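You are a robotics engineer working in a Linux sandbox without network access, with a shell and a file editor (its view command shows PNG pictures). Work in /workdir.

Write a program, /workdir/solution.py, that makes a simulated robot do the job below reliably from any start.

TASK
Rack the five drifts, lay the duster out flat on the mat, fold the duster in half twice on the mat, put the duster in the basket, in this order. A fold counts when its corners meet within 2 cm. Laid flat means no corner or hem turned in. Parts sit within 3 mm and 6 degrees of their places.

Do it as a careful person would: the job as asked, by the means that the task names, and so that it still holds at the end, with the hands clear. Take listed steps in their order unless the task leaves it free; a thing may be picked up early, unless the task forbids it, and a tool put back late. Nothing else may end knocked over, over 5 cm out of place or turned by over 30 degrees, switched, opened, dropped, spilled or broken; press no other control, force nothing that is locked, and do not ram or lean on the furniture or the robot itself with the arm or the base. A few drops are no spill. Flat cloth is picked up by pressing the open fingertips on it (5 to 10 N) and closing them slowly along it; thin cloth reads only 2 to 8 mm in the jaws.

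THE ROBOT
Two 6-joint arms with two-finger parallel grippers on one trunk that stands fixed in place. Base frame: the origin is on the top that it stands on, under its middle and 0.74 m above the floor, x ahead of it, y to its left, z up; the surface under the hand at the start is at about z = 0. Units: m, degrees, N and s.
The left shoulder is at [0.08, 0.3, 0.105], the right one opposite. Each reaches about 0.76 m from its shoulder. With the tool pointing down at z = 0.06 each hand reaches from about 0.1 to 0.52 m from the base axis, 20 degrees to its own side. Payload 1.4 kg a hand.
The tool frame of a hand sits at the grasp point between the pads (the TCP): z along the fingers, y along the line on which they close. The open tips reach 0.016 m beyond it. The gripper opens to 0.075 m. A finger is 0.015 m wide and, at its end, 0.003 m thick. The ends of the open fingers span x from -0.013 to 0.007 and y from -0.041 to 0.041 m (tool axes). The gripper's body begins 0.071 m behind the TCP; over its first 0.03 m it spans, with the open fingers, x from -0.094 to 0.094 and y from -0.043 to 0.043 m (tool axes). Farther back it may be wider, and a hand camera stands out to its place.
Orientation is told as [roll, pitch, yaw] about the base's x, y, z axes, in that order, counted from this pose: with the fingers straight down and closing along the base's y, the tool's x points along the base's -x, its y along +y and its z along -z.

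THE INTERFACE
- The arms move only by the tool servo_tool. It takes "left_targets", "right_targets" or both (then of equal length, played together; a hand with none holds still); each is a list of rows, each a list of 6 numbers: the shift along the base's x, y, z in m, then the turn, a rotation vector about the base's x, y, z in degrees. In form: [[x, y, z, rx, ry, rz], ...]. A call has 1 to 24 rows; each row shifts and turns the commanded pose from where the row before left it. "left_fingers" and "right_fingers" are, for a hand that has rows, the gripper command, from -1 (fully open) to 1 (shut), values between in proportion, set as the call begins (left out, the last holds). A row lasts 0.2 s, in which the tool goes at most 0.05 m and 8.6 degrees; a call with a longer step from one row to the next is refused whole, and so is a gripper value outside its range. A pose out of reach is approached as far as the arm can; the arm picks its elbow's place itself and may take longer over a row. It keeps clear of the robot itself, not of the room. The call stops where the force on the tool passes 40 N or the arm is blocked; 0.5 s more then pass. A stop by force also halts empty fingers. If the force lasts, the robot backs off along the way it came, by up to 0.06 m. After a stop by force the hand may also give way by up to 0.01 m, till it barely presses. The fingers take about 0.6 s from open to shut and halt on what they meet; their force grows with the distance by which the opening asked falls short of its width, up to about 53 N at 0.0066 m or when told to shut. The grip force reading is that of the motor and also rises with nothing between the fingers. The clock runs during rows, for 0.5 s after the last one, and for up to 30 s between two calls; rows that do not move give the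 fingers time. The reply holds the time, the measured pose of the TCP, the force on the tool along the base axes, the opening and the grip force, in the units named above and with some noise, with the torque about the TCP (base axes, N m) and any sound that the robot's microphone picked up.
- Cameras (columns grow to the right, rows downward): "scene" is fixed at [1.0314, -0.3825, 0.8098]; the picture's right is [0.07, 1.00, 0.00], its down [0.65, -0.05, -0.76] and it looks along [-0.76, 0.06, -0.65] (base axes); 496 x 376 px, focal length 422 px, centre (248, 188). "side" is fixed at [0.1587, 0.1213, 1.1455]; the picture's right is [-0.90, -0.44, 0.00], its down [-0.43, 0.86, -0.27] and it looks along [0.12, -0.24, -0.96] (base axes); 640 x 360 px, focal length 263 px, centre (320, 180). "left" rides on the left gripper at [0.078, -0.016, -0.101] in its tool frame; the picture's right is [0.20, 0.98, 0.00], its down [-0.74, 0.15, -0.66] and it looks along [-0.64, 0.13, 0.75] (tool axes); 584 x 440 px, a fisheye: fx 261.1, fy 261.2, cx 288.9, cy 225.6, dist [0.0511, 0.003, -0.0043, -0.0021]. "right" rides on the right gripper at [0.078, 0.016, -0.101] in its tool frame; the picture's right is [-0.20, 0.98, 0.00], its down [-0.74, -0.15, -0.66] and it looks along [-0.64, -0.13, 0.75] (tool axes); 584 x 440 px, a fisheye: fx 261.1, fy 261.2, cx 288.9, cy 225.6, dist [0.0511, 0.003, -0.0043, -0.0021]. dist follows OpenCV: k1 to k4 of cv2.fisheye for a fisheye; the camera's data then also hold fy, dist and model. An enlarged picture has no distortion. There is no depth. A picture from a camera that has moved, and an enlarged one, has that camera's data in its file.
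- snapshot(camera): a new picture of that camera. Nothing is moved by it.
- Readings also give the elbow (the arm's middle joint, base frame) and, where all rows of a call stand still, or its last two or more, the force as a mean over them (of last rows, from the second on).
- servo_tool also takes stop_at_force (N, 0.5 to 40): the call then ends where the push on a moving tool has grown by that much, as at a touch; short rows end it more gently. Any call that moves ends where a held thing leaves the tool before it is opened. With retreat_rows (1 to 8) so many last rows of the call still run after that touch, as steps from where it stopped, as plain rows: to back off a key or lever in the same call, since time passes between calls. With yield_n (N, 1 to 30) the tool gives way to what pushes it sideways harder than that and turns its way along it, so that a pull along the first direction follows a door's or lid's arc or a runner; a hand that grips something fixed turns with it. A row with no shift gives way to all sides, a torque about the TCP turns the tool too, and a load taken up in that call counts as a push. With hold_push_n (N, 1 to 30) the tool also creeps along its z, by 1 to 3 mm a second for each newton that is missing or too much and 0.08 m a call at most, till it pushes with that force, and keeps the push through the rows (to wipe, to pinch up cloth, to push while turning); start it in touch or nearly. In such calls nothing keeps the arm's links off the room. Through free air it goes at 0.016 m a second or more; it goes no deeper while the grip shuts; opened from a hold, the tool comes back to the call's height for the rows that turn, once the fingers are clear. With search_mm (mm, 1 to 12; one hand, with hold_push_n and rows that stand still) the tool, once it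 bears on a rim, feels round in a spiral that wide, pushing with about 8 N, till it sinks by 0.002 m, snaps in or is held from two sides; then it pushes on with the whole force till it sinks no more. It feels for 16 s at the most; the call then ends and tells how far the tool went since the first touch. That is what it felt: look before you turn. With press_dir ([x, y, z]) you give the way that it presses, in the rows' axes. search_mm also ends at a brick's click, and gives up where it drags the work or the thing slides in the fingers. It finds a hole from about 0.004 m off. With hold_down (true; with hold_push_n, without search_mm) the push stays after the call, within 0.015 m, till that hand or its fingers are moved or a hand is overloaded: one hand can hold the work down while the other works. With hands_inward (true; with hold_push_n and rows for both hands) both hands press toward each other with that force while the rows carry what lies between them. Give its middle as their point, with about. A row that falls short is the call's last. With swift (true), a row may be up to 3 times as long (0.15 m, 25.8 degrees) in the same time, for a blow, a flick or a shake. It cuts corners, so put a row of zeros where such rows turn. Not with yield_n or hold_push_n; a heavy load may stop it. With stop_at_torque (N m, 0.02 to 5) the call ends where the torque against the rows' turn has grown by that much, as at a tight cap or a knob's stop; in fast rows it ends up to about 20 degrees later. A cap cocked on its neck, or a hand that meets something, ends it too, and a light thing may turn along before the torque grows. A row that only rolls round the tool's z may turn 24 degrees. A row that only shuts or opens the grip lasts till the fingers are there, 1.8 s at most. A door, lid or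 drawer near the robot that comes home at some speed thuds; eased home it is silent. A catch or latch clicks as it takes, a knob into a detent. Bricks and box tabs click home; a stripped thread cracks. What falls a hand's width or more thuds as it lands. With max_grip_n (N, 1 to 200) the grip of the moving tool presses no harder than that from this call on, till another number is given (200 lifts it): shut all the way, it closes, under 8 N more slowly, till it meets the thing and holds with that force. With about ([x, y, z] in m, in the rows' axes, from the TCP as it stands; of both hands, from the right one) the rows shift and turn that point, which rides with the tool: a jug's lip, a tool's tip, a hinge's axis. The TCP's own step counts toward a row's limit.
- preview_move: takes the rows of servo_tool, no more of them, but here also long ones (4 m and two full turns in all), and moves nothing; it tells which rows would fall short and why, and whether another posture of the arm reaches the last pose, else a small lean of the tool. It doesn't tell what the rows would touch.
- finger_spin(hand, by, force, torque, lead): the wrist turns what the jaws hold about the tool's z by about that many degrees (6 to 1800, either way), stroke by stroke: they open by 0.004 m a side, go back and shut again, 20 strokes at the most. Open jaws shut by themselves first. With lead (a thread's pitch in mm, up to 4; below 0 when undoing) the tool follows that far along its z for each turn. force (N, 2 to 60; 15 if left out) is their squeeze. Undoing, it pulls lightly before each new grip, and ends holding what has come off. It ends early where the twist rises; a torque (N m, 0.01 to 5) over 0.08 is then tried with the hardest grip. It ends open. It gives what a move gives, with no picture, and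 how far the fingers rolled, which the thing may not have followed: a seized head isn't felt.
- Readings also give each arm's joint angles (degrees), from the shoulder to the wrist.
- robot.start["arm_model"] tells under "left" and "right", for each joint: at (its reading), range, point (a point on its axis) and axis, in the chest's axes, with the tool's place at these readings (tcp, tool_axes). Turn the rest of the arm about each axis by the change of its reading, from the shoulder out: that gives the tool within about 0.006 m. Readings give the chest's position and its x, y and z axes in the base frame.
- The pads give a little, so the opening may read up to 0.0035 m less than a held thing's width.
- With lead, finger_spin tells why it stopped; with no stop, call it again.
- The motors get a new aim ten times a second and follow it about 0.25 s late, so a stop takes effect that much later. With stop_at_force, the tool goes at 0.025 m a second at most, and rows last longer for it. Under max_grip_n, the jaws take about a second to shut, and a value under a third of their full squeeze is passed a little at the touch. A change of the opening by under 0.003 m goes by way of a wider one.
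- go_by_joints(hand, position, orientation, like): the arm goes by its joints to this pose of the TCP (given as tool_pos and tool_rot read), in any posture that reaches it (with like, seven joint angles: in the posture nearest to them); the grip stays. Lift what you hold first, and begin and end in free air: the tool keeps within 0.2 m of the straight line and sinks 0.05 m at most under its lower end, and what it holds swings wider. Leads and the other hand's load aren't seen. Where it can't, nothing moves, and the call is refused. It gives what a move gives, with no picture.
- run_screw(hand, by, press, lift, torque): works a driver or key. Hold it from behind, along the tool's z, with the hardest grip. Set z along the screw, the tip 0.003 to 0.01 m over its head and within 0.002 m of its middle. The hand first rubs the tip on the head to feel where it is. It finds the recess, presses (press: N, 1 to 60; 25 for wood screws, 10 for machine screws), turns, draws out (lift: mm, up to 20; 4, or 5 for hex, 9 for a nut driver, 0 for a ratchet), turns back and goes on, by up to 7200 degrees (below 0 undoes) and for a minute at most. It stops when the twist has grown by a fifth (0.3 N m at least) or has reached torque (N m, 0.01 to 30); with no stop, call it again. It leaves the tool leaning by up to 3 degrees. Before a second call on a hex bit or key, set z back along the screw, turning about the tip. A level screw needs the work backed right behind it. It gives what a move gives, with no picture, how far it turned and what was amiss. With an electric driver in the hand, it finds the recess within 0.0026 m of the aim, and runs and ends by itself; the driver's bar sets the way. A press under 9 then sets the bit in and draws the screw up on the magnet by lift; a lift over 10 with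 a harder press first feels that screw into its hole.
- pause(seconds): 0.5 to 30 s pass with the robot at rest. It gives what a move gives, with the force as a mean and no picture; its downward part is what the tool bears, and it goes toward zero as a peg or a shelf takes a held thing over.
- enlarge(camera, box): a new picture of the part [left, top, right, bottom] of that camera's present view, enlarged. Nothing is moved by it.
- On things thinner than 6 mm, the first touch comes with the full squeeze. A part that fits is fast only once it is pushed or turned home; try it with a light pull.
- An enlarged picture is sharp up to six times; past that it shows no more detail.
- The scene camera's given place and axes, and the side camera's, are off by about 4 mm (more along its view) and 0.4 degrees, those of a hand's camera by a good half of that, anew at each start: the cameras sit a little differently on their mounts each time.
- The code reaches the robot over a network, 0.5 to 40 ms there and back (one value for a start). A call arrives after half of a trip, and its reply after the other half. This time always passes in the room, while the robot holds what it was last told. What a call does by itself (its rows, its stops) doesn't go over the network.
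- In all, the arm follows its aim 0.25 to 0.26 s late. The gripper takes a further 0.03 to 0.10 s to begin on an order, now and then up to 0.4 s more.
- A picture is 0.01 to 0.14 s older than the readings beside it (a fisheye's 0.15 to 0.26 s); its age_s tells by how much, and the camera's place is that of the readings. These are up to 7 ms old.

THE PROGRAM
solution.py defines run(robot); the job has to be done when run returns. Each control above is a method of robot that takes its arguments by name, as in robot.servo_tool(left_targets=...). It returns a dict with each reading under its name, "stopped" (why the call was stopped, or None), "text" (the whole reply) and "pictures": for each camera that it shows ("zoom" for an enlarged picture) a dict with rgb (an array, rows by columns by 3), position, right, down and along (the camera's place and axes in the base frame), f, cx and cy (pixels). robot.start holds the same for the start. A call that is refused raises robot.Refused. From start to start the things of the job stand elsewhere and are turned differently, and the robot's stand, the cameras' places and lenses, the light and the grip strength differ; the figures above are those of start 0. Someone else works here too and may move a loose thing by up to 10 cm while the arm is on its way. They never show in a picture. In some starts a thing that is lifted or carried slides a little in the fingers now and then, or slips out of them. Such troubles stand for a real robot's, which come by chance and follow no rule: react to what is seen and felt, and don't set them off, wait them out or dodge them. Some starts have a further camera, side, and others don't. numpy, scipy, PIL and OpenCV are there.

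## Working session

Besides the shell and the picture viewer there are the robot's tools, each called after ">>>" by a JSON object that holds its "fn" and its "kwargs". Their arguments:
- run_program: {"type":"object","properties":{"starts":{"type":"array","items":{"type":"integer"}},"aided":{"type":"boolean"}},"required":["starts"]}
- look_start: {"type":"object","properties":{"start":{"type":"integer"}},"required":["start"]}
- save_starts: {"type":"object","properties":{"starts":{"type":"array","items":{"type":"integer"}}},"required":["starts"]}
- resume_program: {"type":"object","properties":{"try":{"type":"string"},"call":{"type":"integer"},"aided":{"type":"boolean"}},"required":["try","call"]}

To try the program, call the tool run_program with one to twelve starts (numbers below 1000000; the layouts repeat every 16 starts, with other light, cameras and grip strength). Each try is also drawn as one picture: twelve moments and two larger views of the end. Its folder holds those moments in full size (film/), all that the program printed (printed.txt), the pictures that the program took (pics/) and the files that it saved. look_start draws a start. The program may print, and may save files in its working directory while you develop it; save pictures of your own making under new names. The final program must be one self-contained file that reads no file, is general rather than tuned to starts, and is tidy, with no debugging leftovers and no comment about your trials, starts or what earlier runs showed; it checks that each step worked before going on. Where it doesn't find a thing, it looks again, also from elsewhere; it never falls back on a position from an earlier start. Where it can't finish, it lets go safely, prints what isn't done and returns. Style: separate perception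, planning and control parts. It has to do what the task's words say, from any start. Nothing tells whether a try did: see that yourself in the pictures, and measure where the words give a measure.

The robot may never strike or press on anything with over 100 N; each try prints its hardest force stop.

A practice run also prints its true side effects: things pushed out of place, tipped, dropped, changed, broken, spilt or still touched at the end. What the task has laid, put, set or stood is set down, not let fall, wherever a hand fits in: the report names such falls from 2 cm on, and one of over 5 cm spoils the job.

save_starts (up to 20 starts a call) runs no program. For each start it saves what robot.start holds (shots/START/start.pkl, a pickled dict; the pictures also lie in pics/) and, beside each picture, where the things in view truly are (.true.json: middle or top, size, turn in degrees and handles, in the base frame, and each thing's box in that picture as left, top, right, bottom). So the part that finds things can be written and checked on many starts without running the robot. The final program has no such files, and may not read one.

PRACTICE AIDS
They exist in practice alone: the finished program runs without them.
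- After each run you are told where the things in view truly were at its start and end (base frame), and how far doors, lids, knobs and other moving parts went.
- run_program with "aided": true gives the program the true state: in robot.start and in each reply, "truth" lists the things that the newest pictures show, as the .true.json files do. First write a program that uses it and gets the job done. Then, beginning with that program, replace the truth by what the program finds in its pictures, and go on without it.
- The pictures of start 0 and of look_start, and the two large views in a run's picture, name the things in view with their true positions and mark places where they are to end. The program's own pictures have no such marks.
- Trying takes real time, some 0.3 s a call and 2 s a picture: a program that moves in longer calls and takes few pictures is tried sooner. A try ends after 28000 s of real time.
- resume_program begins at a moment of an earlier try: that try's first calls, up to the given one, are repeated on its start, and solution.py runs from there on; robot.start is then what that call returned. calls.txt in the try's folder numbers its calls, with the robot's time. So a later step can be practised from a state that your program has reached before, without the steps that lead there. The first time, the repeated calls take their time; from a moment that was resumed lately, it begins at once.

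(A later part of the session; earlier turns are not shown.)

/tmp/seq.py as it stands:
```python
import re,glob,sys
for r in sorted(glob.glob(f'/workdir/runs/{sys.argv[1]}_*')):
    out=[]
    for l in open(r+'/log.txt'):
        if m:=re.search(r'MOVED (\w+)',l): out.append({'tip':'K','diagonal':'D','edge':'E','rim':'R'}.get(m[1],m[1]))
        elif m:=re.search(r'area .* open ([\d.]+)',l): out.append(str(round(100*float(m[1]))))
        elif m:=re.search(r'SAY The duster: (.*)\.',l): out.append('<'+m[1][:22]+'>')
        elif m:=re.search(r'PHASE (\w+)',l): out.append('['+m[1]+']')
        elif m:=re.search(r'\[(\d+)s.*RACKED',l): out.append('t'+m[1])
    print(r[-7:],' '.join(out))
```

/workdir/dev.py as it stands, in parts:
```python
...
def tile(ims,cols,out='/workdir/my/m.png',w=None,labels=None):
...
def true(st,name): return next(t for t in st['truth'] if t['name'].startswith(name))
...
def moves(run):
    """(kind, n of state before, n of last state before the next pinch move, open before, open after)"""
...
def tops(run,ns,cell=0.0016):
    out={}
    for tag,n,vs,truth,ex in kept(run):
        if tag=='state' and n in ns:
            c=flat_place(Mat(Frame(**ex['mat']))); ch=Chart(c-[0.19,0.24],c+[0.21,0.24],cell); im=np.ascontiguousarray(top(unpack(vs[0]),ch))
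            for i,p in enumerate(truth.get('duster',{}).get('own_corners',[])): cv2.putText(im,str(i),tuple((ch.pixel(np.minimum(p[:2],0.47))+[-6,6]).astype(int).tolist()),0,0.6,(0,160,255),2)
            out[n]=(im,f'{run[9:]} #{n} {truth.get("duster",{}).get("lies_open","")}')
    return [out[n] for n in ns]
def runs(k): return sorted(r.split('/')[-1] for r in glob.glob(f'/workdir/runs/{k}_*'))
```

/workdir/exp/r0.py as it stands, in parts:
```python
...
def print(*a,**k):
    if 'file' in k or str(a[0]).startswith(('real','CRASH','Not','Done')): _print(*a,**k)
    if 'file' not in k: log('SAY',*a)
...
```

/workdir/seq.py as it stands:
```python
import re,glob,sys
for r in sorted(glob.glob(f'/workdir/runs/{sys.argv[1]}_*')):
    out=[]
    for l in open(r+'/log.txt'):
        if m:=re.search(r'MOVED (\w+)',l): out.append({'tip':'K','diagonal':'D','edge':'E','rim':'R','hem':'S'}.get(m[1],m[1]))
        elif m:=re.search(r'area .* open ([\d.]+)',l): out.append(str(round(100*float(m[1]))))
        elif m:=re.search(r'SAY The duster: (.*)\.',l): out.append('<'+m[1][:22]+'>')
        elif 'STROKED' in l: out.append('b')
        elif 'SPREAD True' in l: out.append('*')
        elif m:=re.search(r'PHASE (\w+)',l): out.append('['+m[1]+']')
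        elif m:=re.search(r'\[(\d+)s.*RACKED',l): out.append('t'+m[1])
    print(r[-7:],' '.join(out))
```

```bash
cd /workdir; cat exp/k0.py exp/m1.py; cat dev.py | head -150
```

```text
def ex(s): return dict(mat=s.mat.frame.__dict__,rack=s.rack.frame.__dict__)
def spread():
    t=SPY.truth.get('duster')
    if not t: return ''
    c=np.array(t['own_corners']); return ' '.join(f'{i}{j}:{1000*length(c[i]-c[j]):.0f}' for i,j in itertools.combinations(range(4),2) if length(c[i]-c[j])<0.1)+f' open {t["lies_open"]}'
PHASE=['state']
def before(cls,name):
    old=getattr(cls,name)
    def deco(f):
        def g(s,*a,**k):
            f(s,*a,**k); return old(s,*a,**k)
        setattr(cls,name,g)
    return deco
for _n in ('flatten','fold','fold_again','stow'):
    @before(Dusting,_n)
    def _(s,*a,_n=_n): PHASE[0]='state' if _n=='flatten' else _n; log('PHASE',_n,spread())
@after(Dusting,'stow')
def _(s,r,*a): log('PHASE done',spread())
@after(Dusting,'glance')
def _(s,r,*a):
    cloth_truth('STATE'); keep(PHASE[0],s.views,**ex(s))
    if r: log('  area',round(r.area,2),mm(r.sides()),spread(),*([[(mm(t.point),round(float(t.cover),2)) for t in r.tips]] if PHASE[0]=='state' else []))
KIND=[None]
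def noted(f):
    def g(*a):
        move=f(*a)
        if move: KIND[0]=move.kind; log('MOVED',move.kind,True,{h:(mm(g.spot),round(g.yaw),round(float(np.degrees(np.arccos(min(1,-g.pose.axes[2,2]))))),round(float(g.opening),3),round(g.cost)) for h,g in move.grips.items()})
        return move
    return g
laying=noted(laying); drawing_out=noted(drawing_out)
@after(Dusting,'stroke')
def _(s,r,starts,ends,*a): log('STROKED',{h:(mm(starts[h]),mm(ends[h]-starts[h]),mm(s.rig.pose(h).at(TIP)[:2]-ends[h])) for h in ends})
@after(Dusting,'shut_on_cloth')
def _(s,r,hands,*a): log('  shut',{h:(s.rig.opening(h),SPY.last[h+'_grasp_force']) for h in hands})
@before(Dusting,'shut_on_cloth')
def _(s,hands,*a):
    log('  down',{h:(mm(s.rig.pose(h).at(TIP)),tilt(s.rig,h)) for h in hands})
    if PHASE[0]!='state':
        for h in hands: keep('tip',[s.rig.look_closer(h,s.rig.pose(h).at(TIP),0.06)],**ex(s))
@after(Rig,'move')
def _(s,r,*a,**k):
    if STROKING[0] and k.get('free') is False: log('  drag',r,{h:(mm(s.pose(h).at(TIP)),SPY.last[h+'_wrist_force'],s.arms[h].angles.round().tolist(),s.arms[h].lead.round().tolist()) for h in a[0]})
STROKING=[0]
before(Dusting,'stroke')(lambda *a:STROKING.insert(0,1)); after(Dusting,'stroke')(lambda *a:STROKING.insert(0,0))
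_oc=open_corners
def open_corners(o):
    r=_oc(o); t=SPY.truth.get('duster')
    if r and t:
        c=np.array(t['own_corners'])
        for k,(corner,shift) in enumerate(r):
            p=c[np.argsort(length(c[:,:2]-corner.point))[:2]]; p=p[p[:,2].argsort()]
            log('  OPEN',k,mm(shift),'true',mm(p[0]-p[1]),'upper err',mm(corner.point-p[1,:2]))
    return r
def layers(ref=None):
    t=SPY.truth.get('duster')
    if not t: return ''
    c=np.array(t['own_corners']); c=c[c[:,2].argsort()]; ref=c[:,:2].mean(axis=0) if ref is None else ref
    return f'{(1000*(c-at_height(ref,0.0))).round().astype(int).tolist()} max {round(1000*max(length(a-b) for a in c for b in c))} xy {round(1000*max(length((a-b)[:2]) for a in c for b in c))}'
_ov=overshoot
def overshoot(o,corner):
    r=_ov(o,corner); log('  OVER',mm(r),'crease',mm(2*(o.outermost(-45)[1]-corner[1]+OUTLINE_EXCESS)+DUSTER_SIDE),layers(corner)); return r
_iq=is_quartered
def is_quartered(o,b):
    r=_iq(o,b); corner=o.outermost(b); cr=o.crossing_near(o.middle,bearing(corner-o.middle)-45)
    log('  QUART',bool(r),cr and round(1000*length(cr.corner.point-corner)),mm(o.sides()),round(o.area,3),layers()); return r
@before(Dusting,'pat')
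def _(s,*a): s.rig.look('scene'); log('PATTED before',layers())
@after(Dusting,'pat')
def _(s,r,*a):
    if PHASE[0]=='stow':
        s.rig.withdraw({RIGHT:lookout(RIGHT,s.mat)}); keep('basket',[s.rig.look_closer(c,at_height(s.basket.frame.centre,0.0),0.17) for c in ('scene',RIGHT,LEFT)],basket=s.basket.frame.__dict__,**ex(s)); log('BASKET',layers())
@after(Dusting,'scoop')
def _(s,r,*a): keep('tip',[s.rig.look_closer('scene',s.rig.pose(RIGHT).at(TIP),0.2)]); log('SCOOPED',layers())
def main(robot): real_run(robot)
@before(Dusting,'survey')
def _(s,*a):
    if SPY.t>1150 and PHASE[0]=='state': raise GiveUp('time')
"""offline helpers"""
import glob,pickle,sys,json,time
for _f in sorted(glob.glob('/workdir/src/*.py')): exec(compile(open(_f).read(),_f,'exec'))
np.set_printoptions(suppress=True,linewidth=200,precision=4)
def shots(run):
    out=[]
    with open(f'/workdir/runs/{run}/shots.pkl','rb') as f:
        while True:
            try: tag,cam,pic,st=pickle.load(f)
            except EOFError: break
            pic['rgb']=cv2.imdecode(pic['rgb'],1); out.append((tag,cam,pic,st))
    return out
def pose_of(st,h): return Pose(np.array(st[h+'_tool_pos']),Rotation.from_euler('xyz',st[h+'_tool_rot'],degrees=True).as_matrix()@FINGERS_DOWN)
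def view_of(pic,st):
    v=View(pic)
    for h in HANDS: v.hide(arm_parts(h,pose_of(st,h),st[h+"_grip_width"],False))
    return v
def tile(ims,cols,out='/workdir/my/m.png',w=None,labels=None):
    ims=[np.ascontiguousarray(np.clip(i,0,255).astype(np.uint8)) for i in ims]
    ims=[np.dstack([i]*3) if i.ndim==2 else i for i in ims]
    if w: ims=[cv2.resize(i,(w,i.shape[0]*w//i.shape[1]),interpolation=cv2.INTER_AREA) for i in ims]
    if labels:
        for i,l in zip(ims,labels): cv2.putText(i,str(l),(2,11),0,0.4,(0,0,0),2); cv2.putText(i,str(l),(2,11),0,0.4,(255,255,255),1)
    H=max(i.shape[0] for i in ims);W=max(i.shape[1] for i in ims)
    ims=[np.pad(i,((0,H-i.shape[0]),(0,W-i.shape[1]),(0,0))) for i in ims]
    while len(ims)%cols: ims.append(ims[0]*0)
    cv2.imwrite(out,np.vstack([np.hstack(ims[i:i+cols]) for i in range(0,len(ims),cols)])[:,:,::-1])
def true(st,name): return next(t for t in st['truth'] if t['name'].startswith(name))
def kept(run):
    out=[]
    with open(f'/workdir/runs/{run}/views.pkl','rb') as f:
        while True:
            try: tag,n,vs,truth,extra=pickle.load(f)
            except EOFError: break
            out.append((tag,n,vs,truth,extra))
    return out
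def unpack(d):
    v=View.__new__(View); v.__dict__.update(d); v.rgb=cv2.imdecode(d['rgb'],1).astype(np.float32); v.clear=cv2.imdecode(d['clear'],0); return v
def top(v,chart,z=0.004):
    rgb,sh=v.look_up(at_height(chart.places(),z)); return rgb*(0.45+0.55*sh[...,None])
def states(run,which=(0,),w=230,tag_='state',cell=0.0015):
    ims=[];lab=[]
    for tag,n,vs,truth,ex in kept(run):
        if tag!=tag_: continue
        c=ex['mat']['centre']; ch=Chart(c-[0.17,0.27],c+[0.28,0.3],cell)
        for k in which:
            im=np.ascontiguousarray(top(unpack(vs[k]),ch))
            for i,p in enumerate(truth.get('duster',{}).get('own_corners',[])): cv2.putText(im,str(i),tuple((ch.pixel(p)+[-6,6]).astype(int).tolist()),0,0.6,(0,160,255),2)
            ims.append(im); lab.append(f'{run[9:]} #{n} {truth.get("duster",{}).get("lies_open","")}')
    return ims,lab
def pic(path):
    d=json.load(open(path[:-4]+'.json')); d['rgb']=cv2.imread(path)[:,:,::-1]; return View(d)
NAMES=['red','purple','blue','green','orange']
def rack_of(ex): return Rack(Frame(**ex['rack']))
def true_drifts(tr,rack):
    r0=np.array(tr['mat']['top'][:2])+[-0.005,-0.335]
    return [(Drift(i,at_height(rack.frame.to_base(np.array(tr[n+' bearing drift']['centre'][:2])-r0),tr[n+' bearing drift']['centre'][2]),UP),tr[n+' bearing drift']['tilt']) for i,n in enumerate(NAMES)]
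def raws(run,k=0,tag_='state'):
    R=[(unpack(vs[k]).rgb,f'{run[9:]} #{n} {tr.get("duster",{}).get("lies_open","")}') for tag,n,vs,tr,ex in kept(run) if tag==tag_ and len(vs)>k]
    return [r[0] for r in R],[r[1] for r in R]
def state(run,n0):
    for tag,n,vs,tr,ex in kept(run):
        if n==n0 and tag=='state':
            mat=Mat(Frame(**ex['mat'])); views=[unpack(v) for v in vs]
            return find_duster(views,mat,rack_of(ex)),mat,views,tr
def replay(move,mat,verbose=True):
    now={h:lookout(h,mat) for h in HANDS}; now.update({h:g.pose.moved(0.03*UP) for h,g in move.grips.items()})
    for stations in move.stretches:
        paths={h:straight(h,now[h],*(s[h] for s in stations),count=2+6//len(stations)) for h in stations[0]}
        paths=steered(paths,now)
        for i in range(len(paths[RIGHT])):
            now={**now,**{h:p[i] for h,p in paths.items()}}
            if verbose: print(' '.join(f'{h[0]} {now[h].at(TIP).round(2)} {joint_angles(h,now[h]).round().astype(int)} b{gap_to_body(h,now[h]):.3f}' for h in paths),f'gap {gap_between_arms(now):.3f}')
        if verbose: print()
def story(run):
    """top views of the states, labelled with the move that led to each"""
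    import re
    ev=[(int(m[1]),(m[3] or 's')[0]+('!' if m[4]=='False' else '')) for m in re.finditer(r'#(\d+)\] (MOVED (\w+) (\w+)|STROKED)',open(f'/workdir/runs/{run}/log.txt').read())]
    ims,lab=states(run); out=[]
    for l in lab:
        n=int(l.split('#')[1].split()[0]); b=[k for m,k in ev if m<n]; out.append(l+' '+(b[-1].upper() if b else ''))
    return ims,out
def film(run,cols=4,w=420,k=0):
    R=[(unpack(vs[min(k,len(vs)-1)]).rgb,f'{run[9:]} #{n} {tag}') for tag,n,vs,tr,ex in kept(run)]
    tile([r[0] for r in R],cols,w=w,labels=[r[1] for r in R])
def cached():
    for run,n,chart,bits,shape,ex,tr,b in pickle.load(open('/tmp/states.pkl','rb')):
        mask=np.unpackbits(bits)[:shape[0]*shape[1]].reshape(shape).astype(bool)
        yield run,n,Outline(chart,mask,[],CLOTH_LEVEL),Mat(Frame(**ex['mat'])),tr,Basket(Frame(np.array(b['centre'][:2]),b['yaw']))
def worst(move,mat):
    now={h:lookout(h,mat) for h in HANDS}; now.update({h:g.pose.moved(0.03*UP) for h,g in move.grips.items()}); out=[]
    for stations in move.stretches:
        paths=steered({h:straight(h,now[h],*(s[h] for s in stations),count=2+6//len(stations)) for h in stations[0]},now)
        c=timed({h:joint_angles(h,Pose.stacked([now[h]]+p)) for h,p in paths.items()},0.14); P={h:tool_pose(h,a) for h,a in c.items()}
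        out.append((min(gap_to_body(h,p).min() for h,p in P.items()),min(joint_room(h,p).min() for h,p in P.items()),gap_between_arms({**now,**P}).min()))
        now={**now,**{h:p[-1] for h,p in paths.items()}}
    return np.array(out)
def stories(run,starts,low=0.0,per=12,cols=6,w=260,skip=0):
    I=[];L=[]
    for s in starts:
        ims,lab=story(f'{run}_start{s}')
        sel=[(i,l[:-1]+'b' if l[-1]=='S' else l) for k,(i,l) in enumerate(zip(ims,lab)) if (float(l.split()[2])>low or l[-1] in 'DE') and not (k+1<len(lab) and lab[k+1].split()[-1]==l.split()[-1] and l.split()[-1] in 'EH' and float(lab[k+1].split()[2])>0.5)][skip:skip+per]
        pad=-len(sel)%cols
        I+=[i for i,l in sel]+[sel[0][0]*0]*pad; L+=[l for i,l in sel]+['']*pad
    tile(I,cols,w=w,labels=L)
def moves(run):
    """(kind, n of state before, n of last state before the next pinch move, open before, open after)"""
    import re
    txt=open(f'/workdir/runs/{run}/log.txt').read()
    mv=[(int(m[1]),m[2]) for m in re.finditer(r'#(\d+)\] MOVED (\w+)',txt)]
    st=[(n,tr.get('duster',{}).get('lies_open')) for tag,n,vs,tr,ex in kept(run) if tag=='state']
    out=[]
    for (n,k),(n2,_) in zip(mv,mv[1:]+[(1e9,'')]):
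        b=[s for s in st if s[0]<=n][-1]; a=[s for s in st if n<s[0]<=n2]
        if a: out.append((k,b,a))
    return out
def tops(run,ns,cell=0.0016):
    out={}
    for tag,n,vs,truth,ex in kept(run):
        if tag=='state' and n in ns:
            c=flat_place(Mat(Frame(**ex['mat']))); ch=Chart(c-[0.19,0.24],c+[0.21,0.24],cell); im=np.ascontiguousarray(top(unpack(vs[0]),ch))
            for i,p in enumerate(truth.get('duster',{}).get('own_corners',[])): cv2.putText(im,str(i),tuple((ch.pixel(np.minimum(p[:2],0.47))+[-6,6]).astype(int).tolist()),0,0.6,(0,160,255),2)
            out[n]=(im,f'{run[9:]} #{n} {truth.get("duster",{}).get("lies_open","")}')
    return [out[n] for n in ns]
def runs(k): return sorted(r.split('/')[-1] for r in glob.glob(f'/workdir/runs/{k}_*'))
```

```bash
cd /workdir; python3 seq.py 093; cat runs/093_start120/*.true.json 2>/dev/null | head -5; ls runs/093_start120; ls shots/0/pics; python3 -c "
import json;d=json.load(open('shots/0/pics/000_scene.true.json'))
print([t for t in (d if isinstance(d,list) else d['things']) if t['name'].startswith('duster')])"
```

```text
tart118 [flatten] 19 K 34 K 48 D 54 E 73 69 b 92 b 92 b 92 S 65 60 b 92 S 58 <too little of it lies > 36 K 39 D 57 E 60 60 b 69 b 71 b 73 S 62 58 b 93 b 94 b 95 S 75 71 b 95 b 97 b
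tart119 [flatten] 19 K 53 K 43 D 41 E 51 46 K 38 D 42 E 38 <too little of it lies > 24 K 36 D 43 E 65 64 b 91 b 94 b 95 S 69 65 b 89 K 49 D 46 E 67 67 b 86 S 49 <too little of it lies > 36 K 46 D 38 E 61 60 b
tart120 [flatten] 20 K 33 D 53 E 59 54 b 88 K 51 D 46 E 68 67 b 84 S 58 52 b 89 S 77 71 b 94 b 94 S 75 69 b 96 D 50 E 66 64 b 85 S 53 <too little of it lies > 42 K 42 D 49 E 74 73 b 94 b
tart121 [flatten] 20 K 27 K 35 D 39 E 44 <too little of it lies > 31 K 41 D 42 E 63 61 b 85 S 55 <too little of it lies > 40 K 34 D 43 E 63 61 b 81 S 57 53 b 70 b 74 K 42 D 45 E 52 50 b 79 b 86 S 70 64 b 97 b
tart122 [flatten] 23 K 46 D 33 E 72 67 b 97 b 97 S 79 74 b 100 b 100 S 79 73 b 100 b 100 [fold] fold 52 <the first fold is not > [flatten] 53 S 77 74 b 96 b 95 S 78 74 b 99 b 99 b 100 S 78 74 b 96 D 52 E 41 <too little of it lies > 30 K 36 D 24 K
tart123 [flatten] 21 K 42 K 44 D 49 E 59 57 b 74 b 76 S 58 53 b 83 b 98 b 99 [fold] fold 50 [fold_again] 25 25 24 24 <the second fold is not> [flatten] 24 K 20 K 22 K 35 K 32 K 41 D 46 E 66 63 b 90 S 72 65 b 100 b 100 [fold] fold 48 [fold_again] 24 25 24 25 25 25 <the second fold is not> [flatten] 25 K
tart124 [flatten] 18 K 39 K 38 K 35 D 47 E 53 49 K 48 D 48 E 39 <too little of it lies > 34 K 37 D 46 E 57 55 b 80 S 60 56 b 88 S 63 56 b 95 b 94 b 92 S 78 72 b 88 D 47 E 71 70 b 93 b
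tart125 [flatten] 21 K 32 K 47 D 45 E 65 62 b 94 b 95 b 95 S 73 67 b 98 b 100 [fold] fold 49 [fold_again] 26 24 26 26 <the second fold is not> [flatten] 26 K 18 K 21 K 25 K 33 K 36 K 39 K 44 D 52 E 66 62 b 77 S 51 <too little of it lies > 42 K 37 D
tart126 [flatten] 19 K 41 K 32 K 38 K 36 K 38 K 40 D 48 E 53 52 b 70 b 73 S 55 55 b 60 b 81 S 63 60 b 97 b 99 b 98 [fold] fold 51 [fold_again] 27 26 25 25 25 25 [stow] [done]
tart127 [flatten] 20 K 30 K 31 K 52 D 47 E 60 60 b 84 S 53 46 K 52 D 48 E 39 <too little of it lies > 31 K 36 D 50 E 66 65 b 84 b 82 S 73 67 b 93 b 90 S 80 74 b 95 b 94 b 94 S 80 74 b
tart128 [flatten] 20 K 30 K 34 D 30 K 36 D 36 E 66 66 b 93 S 61 <too little of it lies > 38 K 48 D 49 E 38 <too little of it lies > 27 K 36 D 37 K 44 D 27 K 42 D 44 E 71 71 b 95 b 99 [fold] fold 50 [fold_again] 24 24 23 23 23 24 [stow] <it does not lie folded> [flatten] 31 31 K
tart129 [flatten] 23 K 34 K 41 D 38 K 37 D 48 E 69 67 b 85 S 64 61 b 94 b 97 b 96 S 78 73 b 100 b 100 [fold] fold 50 [fold_again] 25 26 26 [stow] <it does not lie folded> [flatten] 23 23 K 38 D 48 E 67 65 b 95 S 57 <too little of it lies > 39 K 43 D 45 E 65
calls.txt
film
film.png
log.txt
pics
printed.txt
solution.py
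views.pkl
000_left.json
000_left.png
000_left.true.json
000_right.json
000_right.png
000_right.true.json
000_scene.json
000_scene.png
000_scene.true.json
000_side.json
000_side.png
000_side.true.json
[{'name': 'duster', 'centre': [0.264, -0.317, 0.024], 'corners': [[0.159, -0.279, 0.004], [0.179, -0.357, 0.02], [0.342, -0.399, 0.022], [0.301, -0.227, 0.005]], 'top_z': 0.065, 'own_corners': [[0.204, -0.342, 0.004], [0.159, -0.279, 0.004], [0.282, -0.331, 0.051], [0.293, -0.395, 0.004]], 'lies_open': 0.2, 'box': [223, 202, 290, 253]}]
```

```bash
cd /workdir; python3 - <<'E'
from dev import *
I=[];L=[]
for r in runs('093')[:8]:
    for k,b,a in moves(r):
        if k=='hem':
            for im,l in tops(r,[b[0],a[-1][0]]): I.append(im);L.append(l)
tile(I[:48],8,w=230,labels=L[:48])
E
```

```text
(no output)
```

View /workdir/my/m.png

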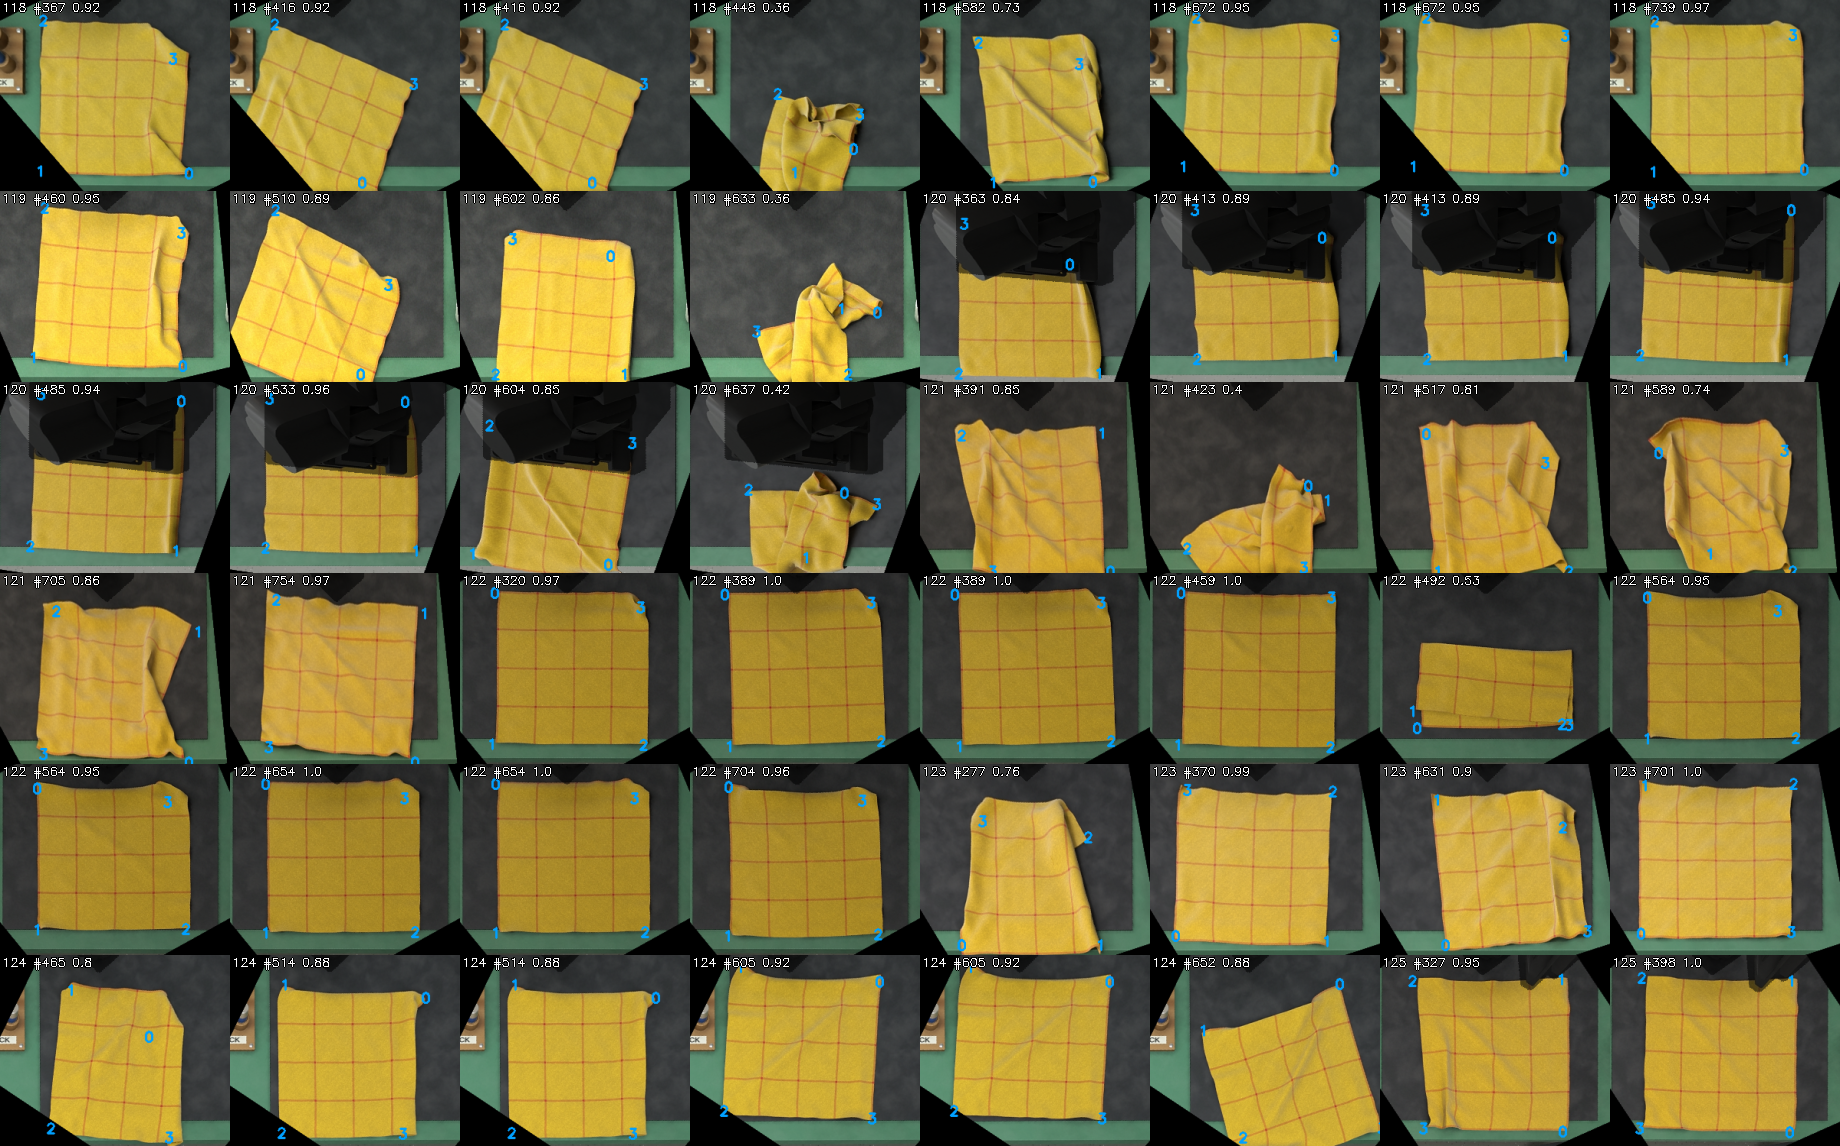

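```bash
cd /workdir; python3 - <<'E'
from dev import *
I=[];L=[]
for r in runs('093'):
    if r.endswith('120'): continue
    for k,b,a in moves(r):
        if k=='hem' and len(a)>=3 and b[1]>0.85 or k=='hem' and b[1]<0.55:
            for im,l in tops(r,[b[0],a[1][0],a[2][0]]): I.append(im);L.append(l)
print(len(I))
tile(I[:54],9,w=210,labels=L[:54])
E
```

```text
45
```

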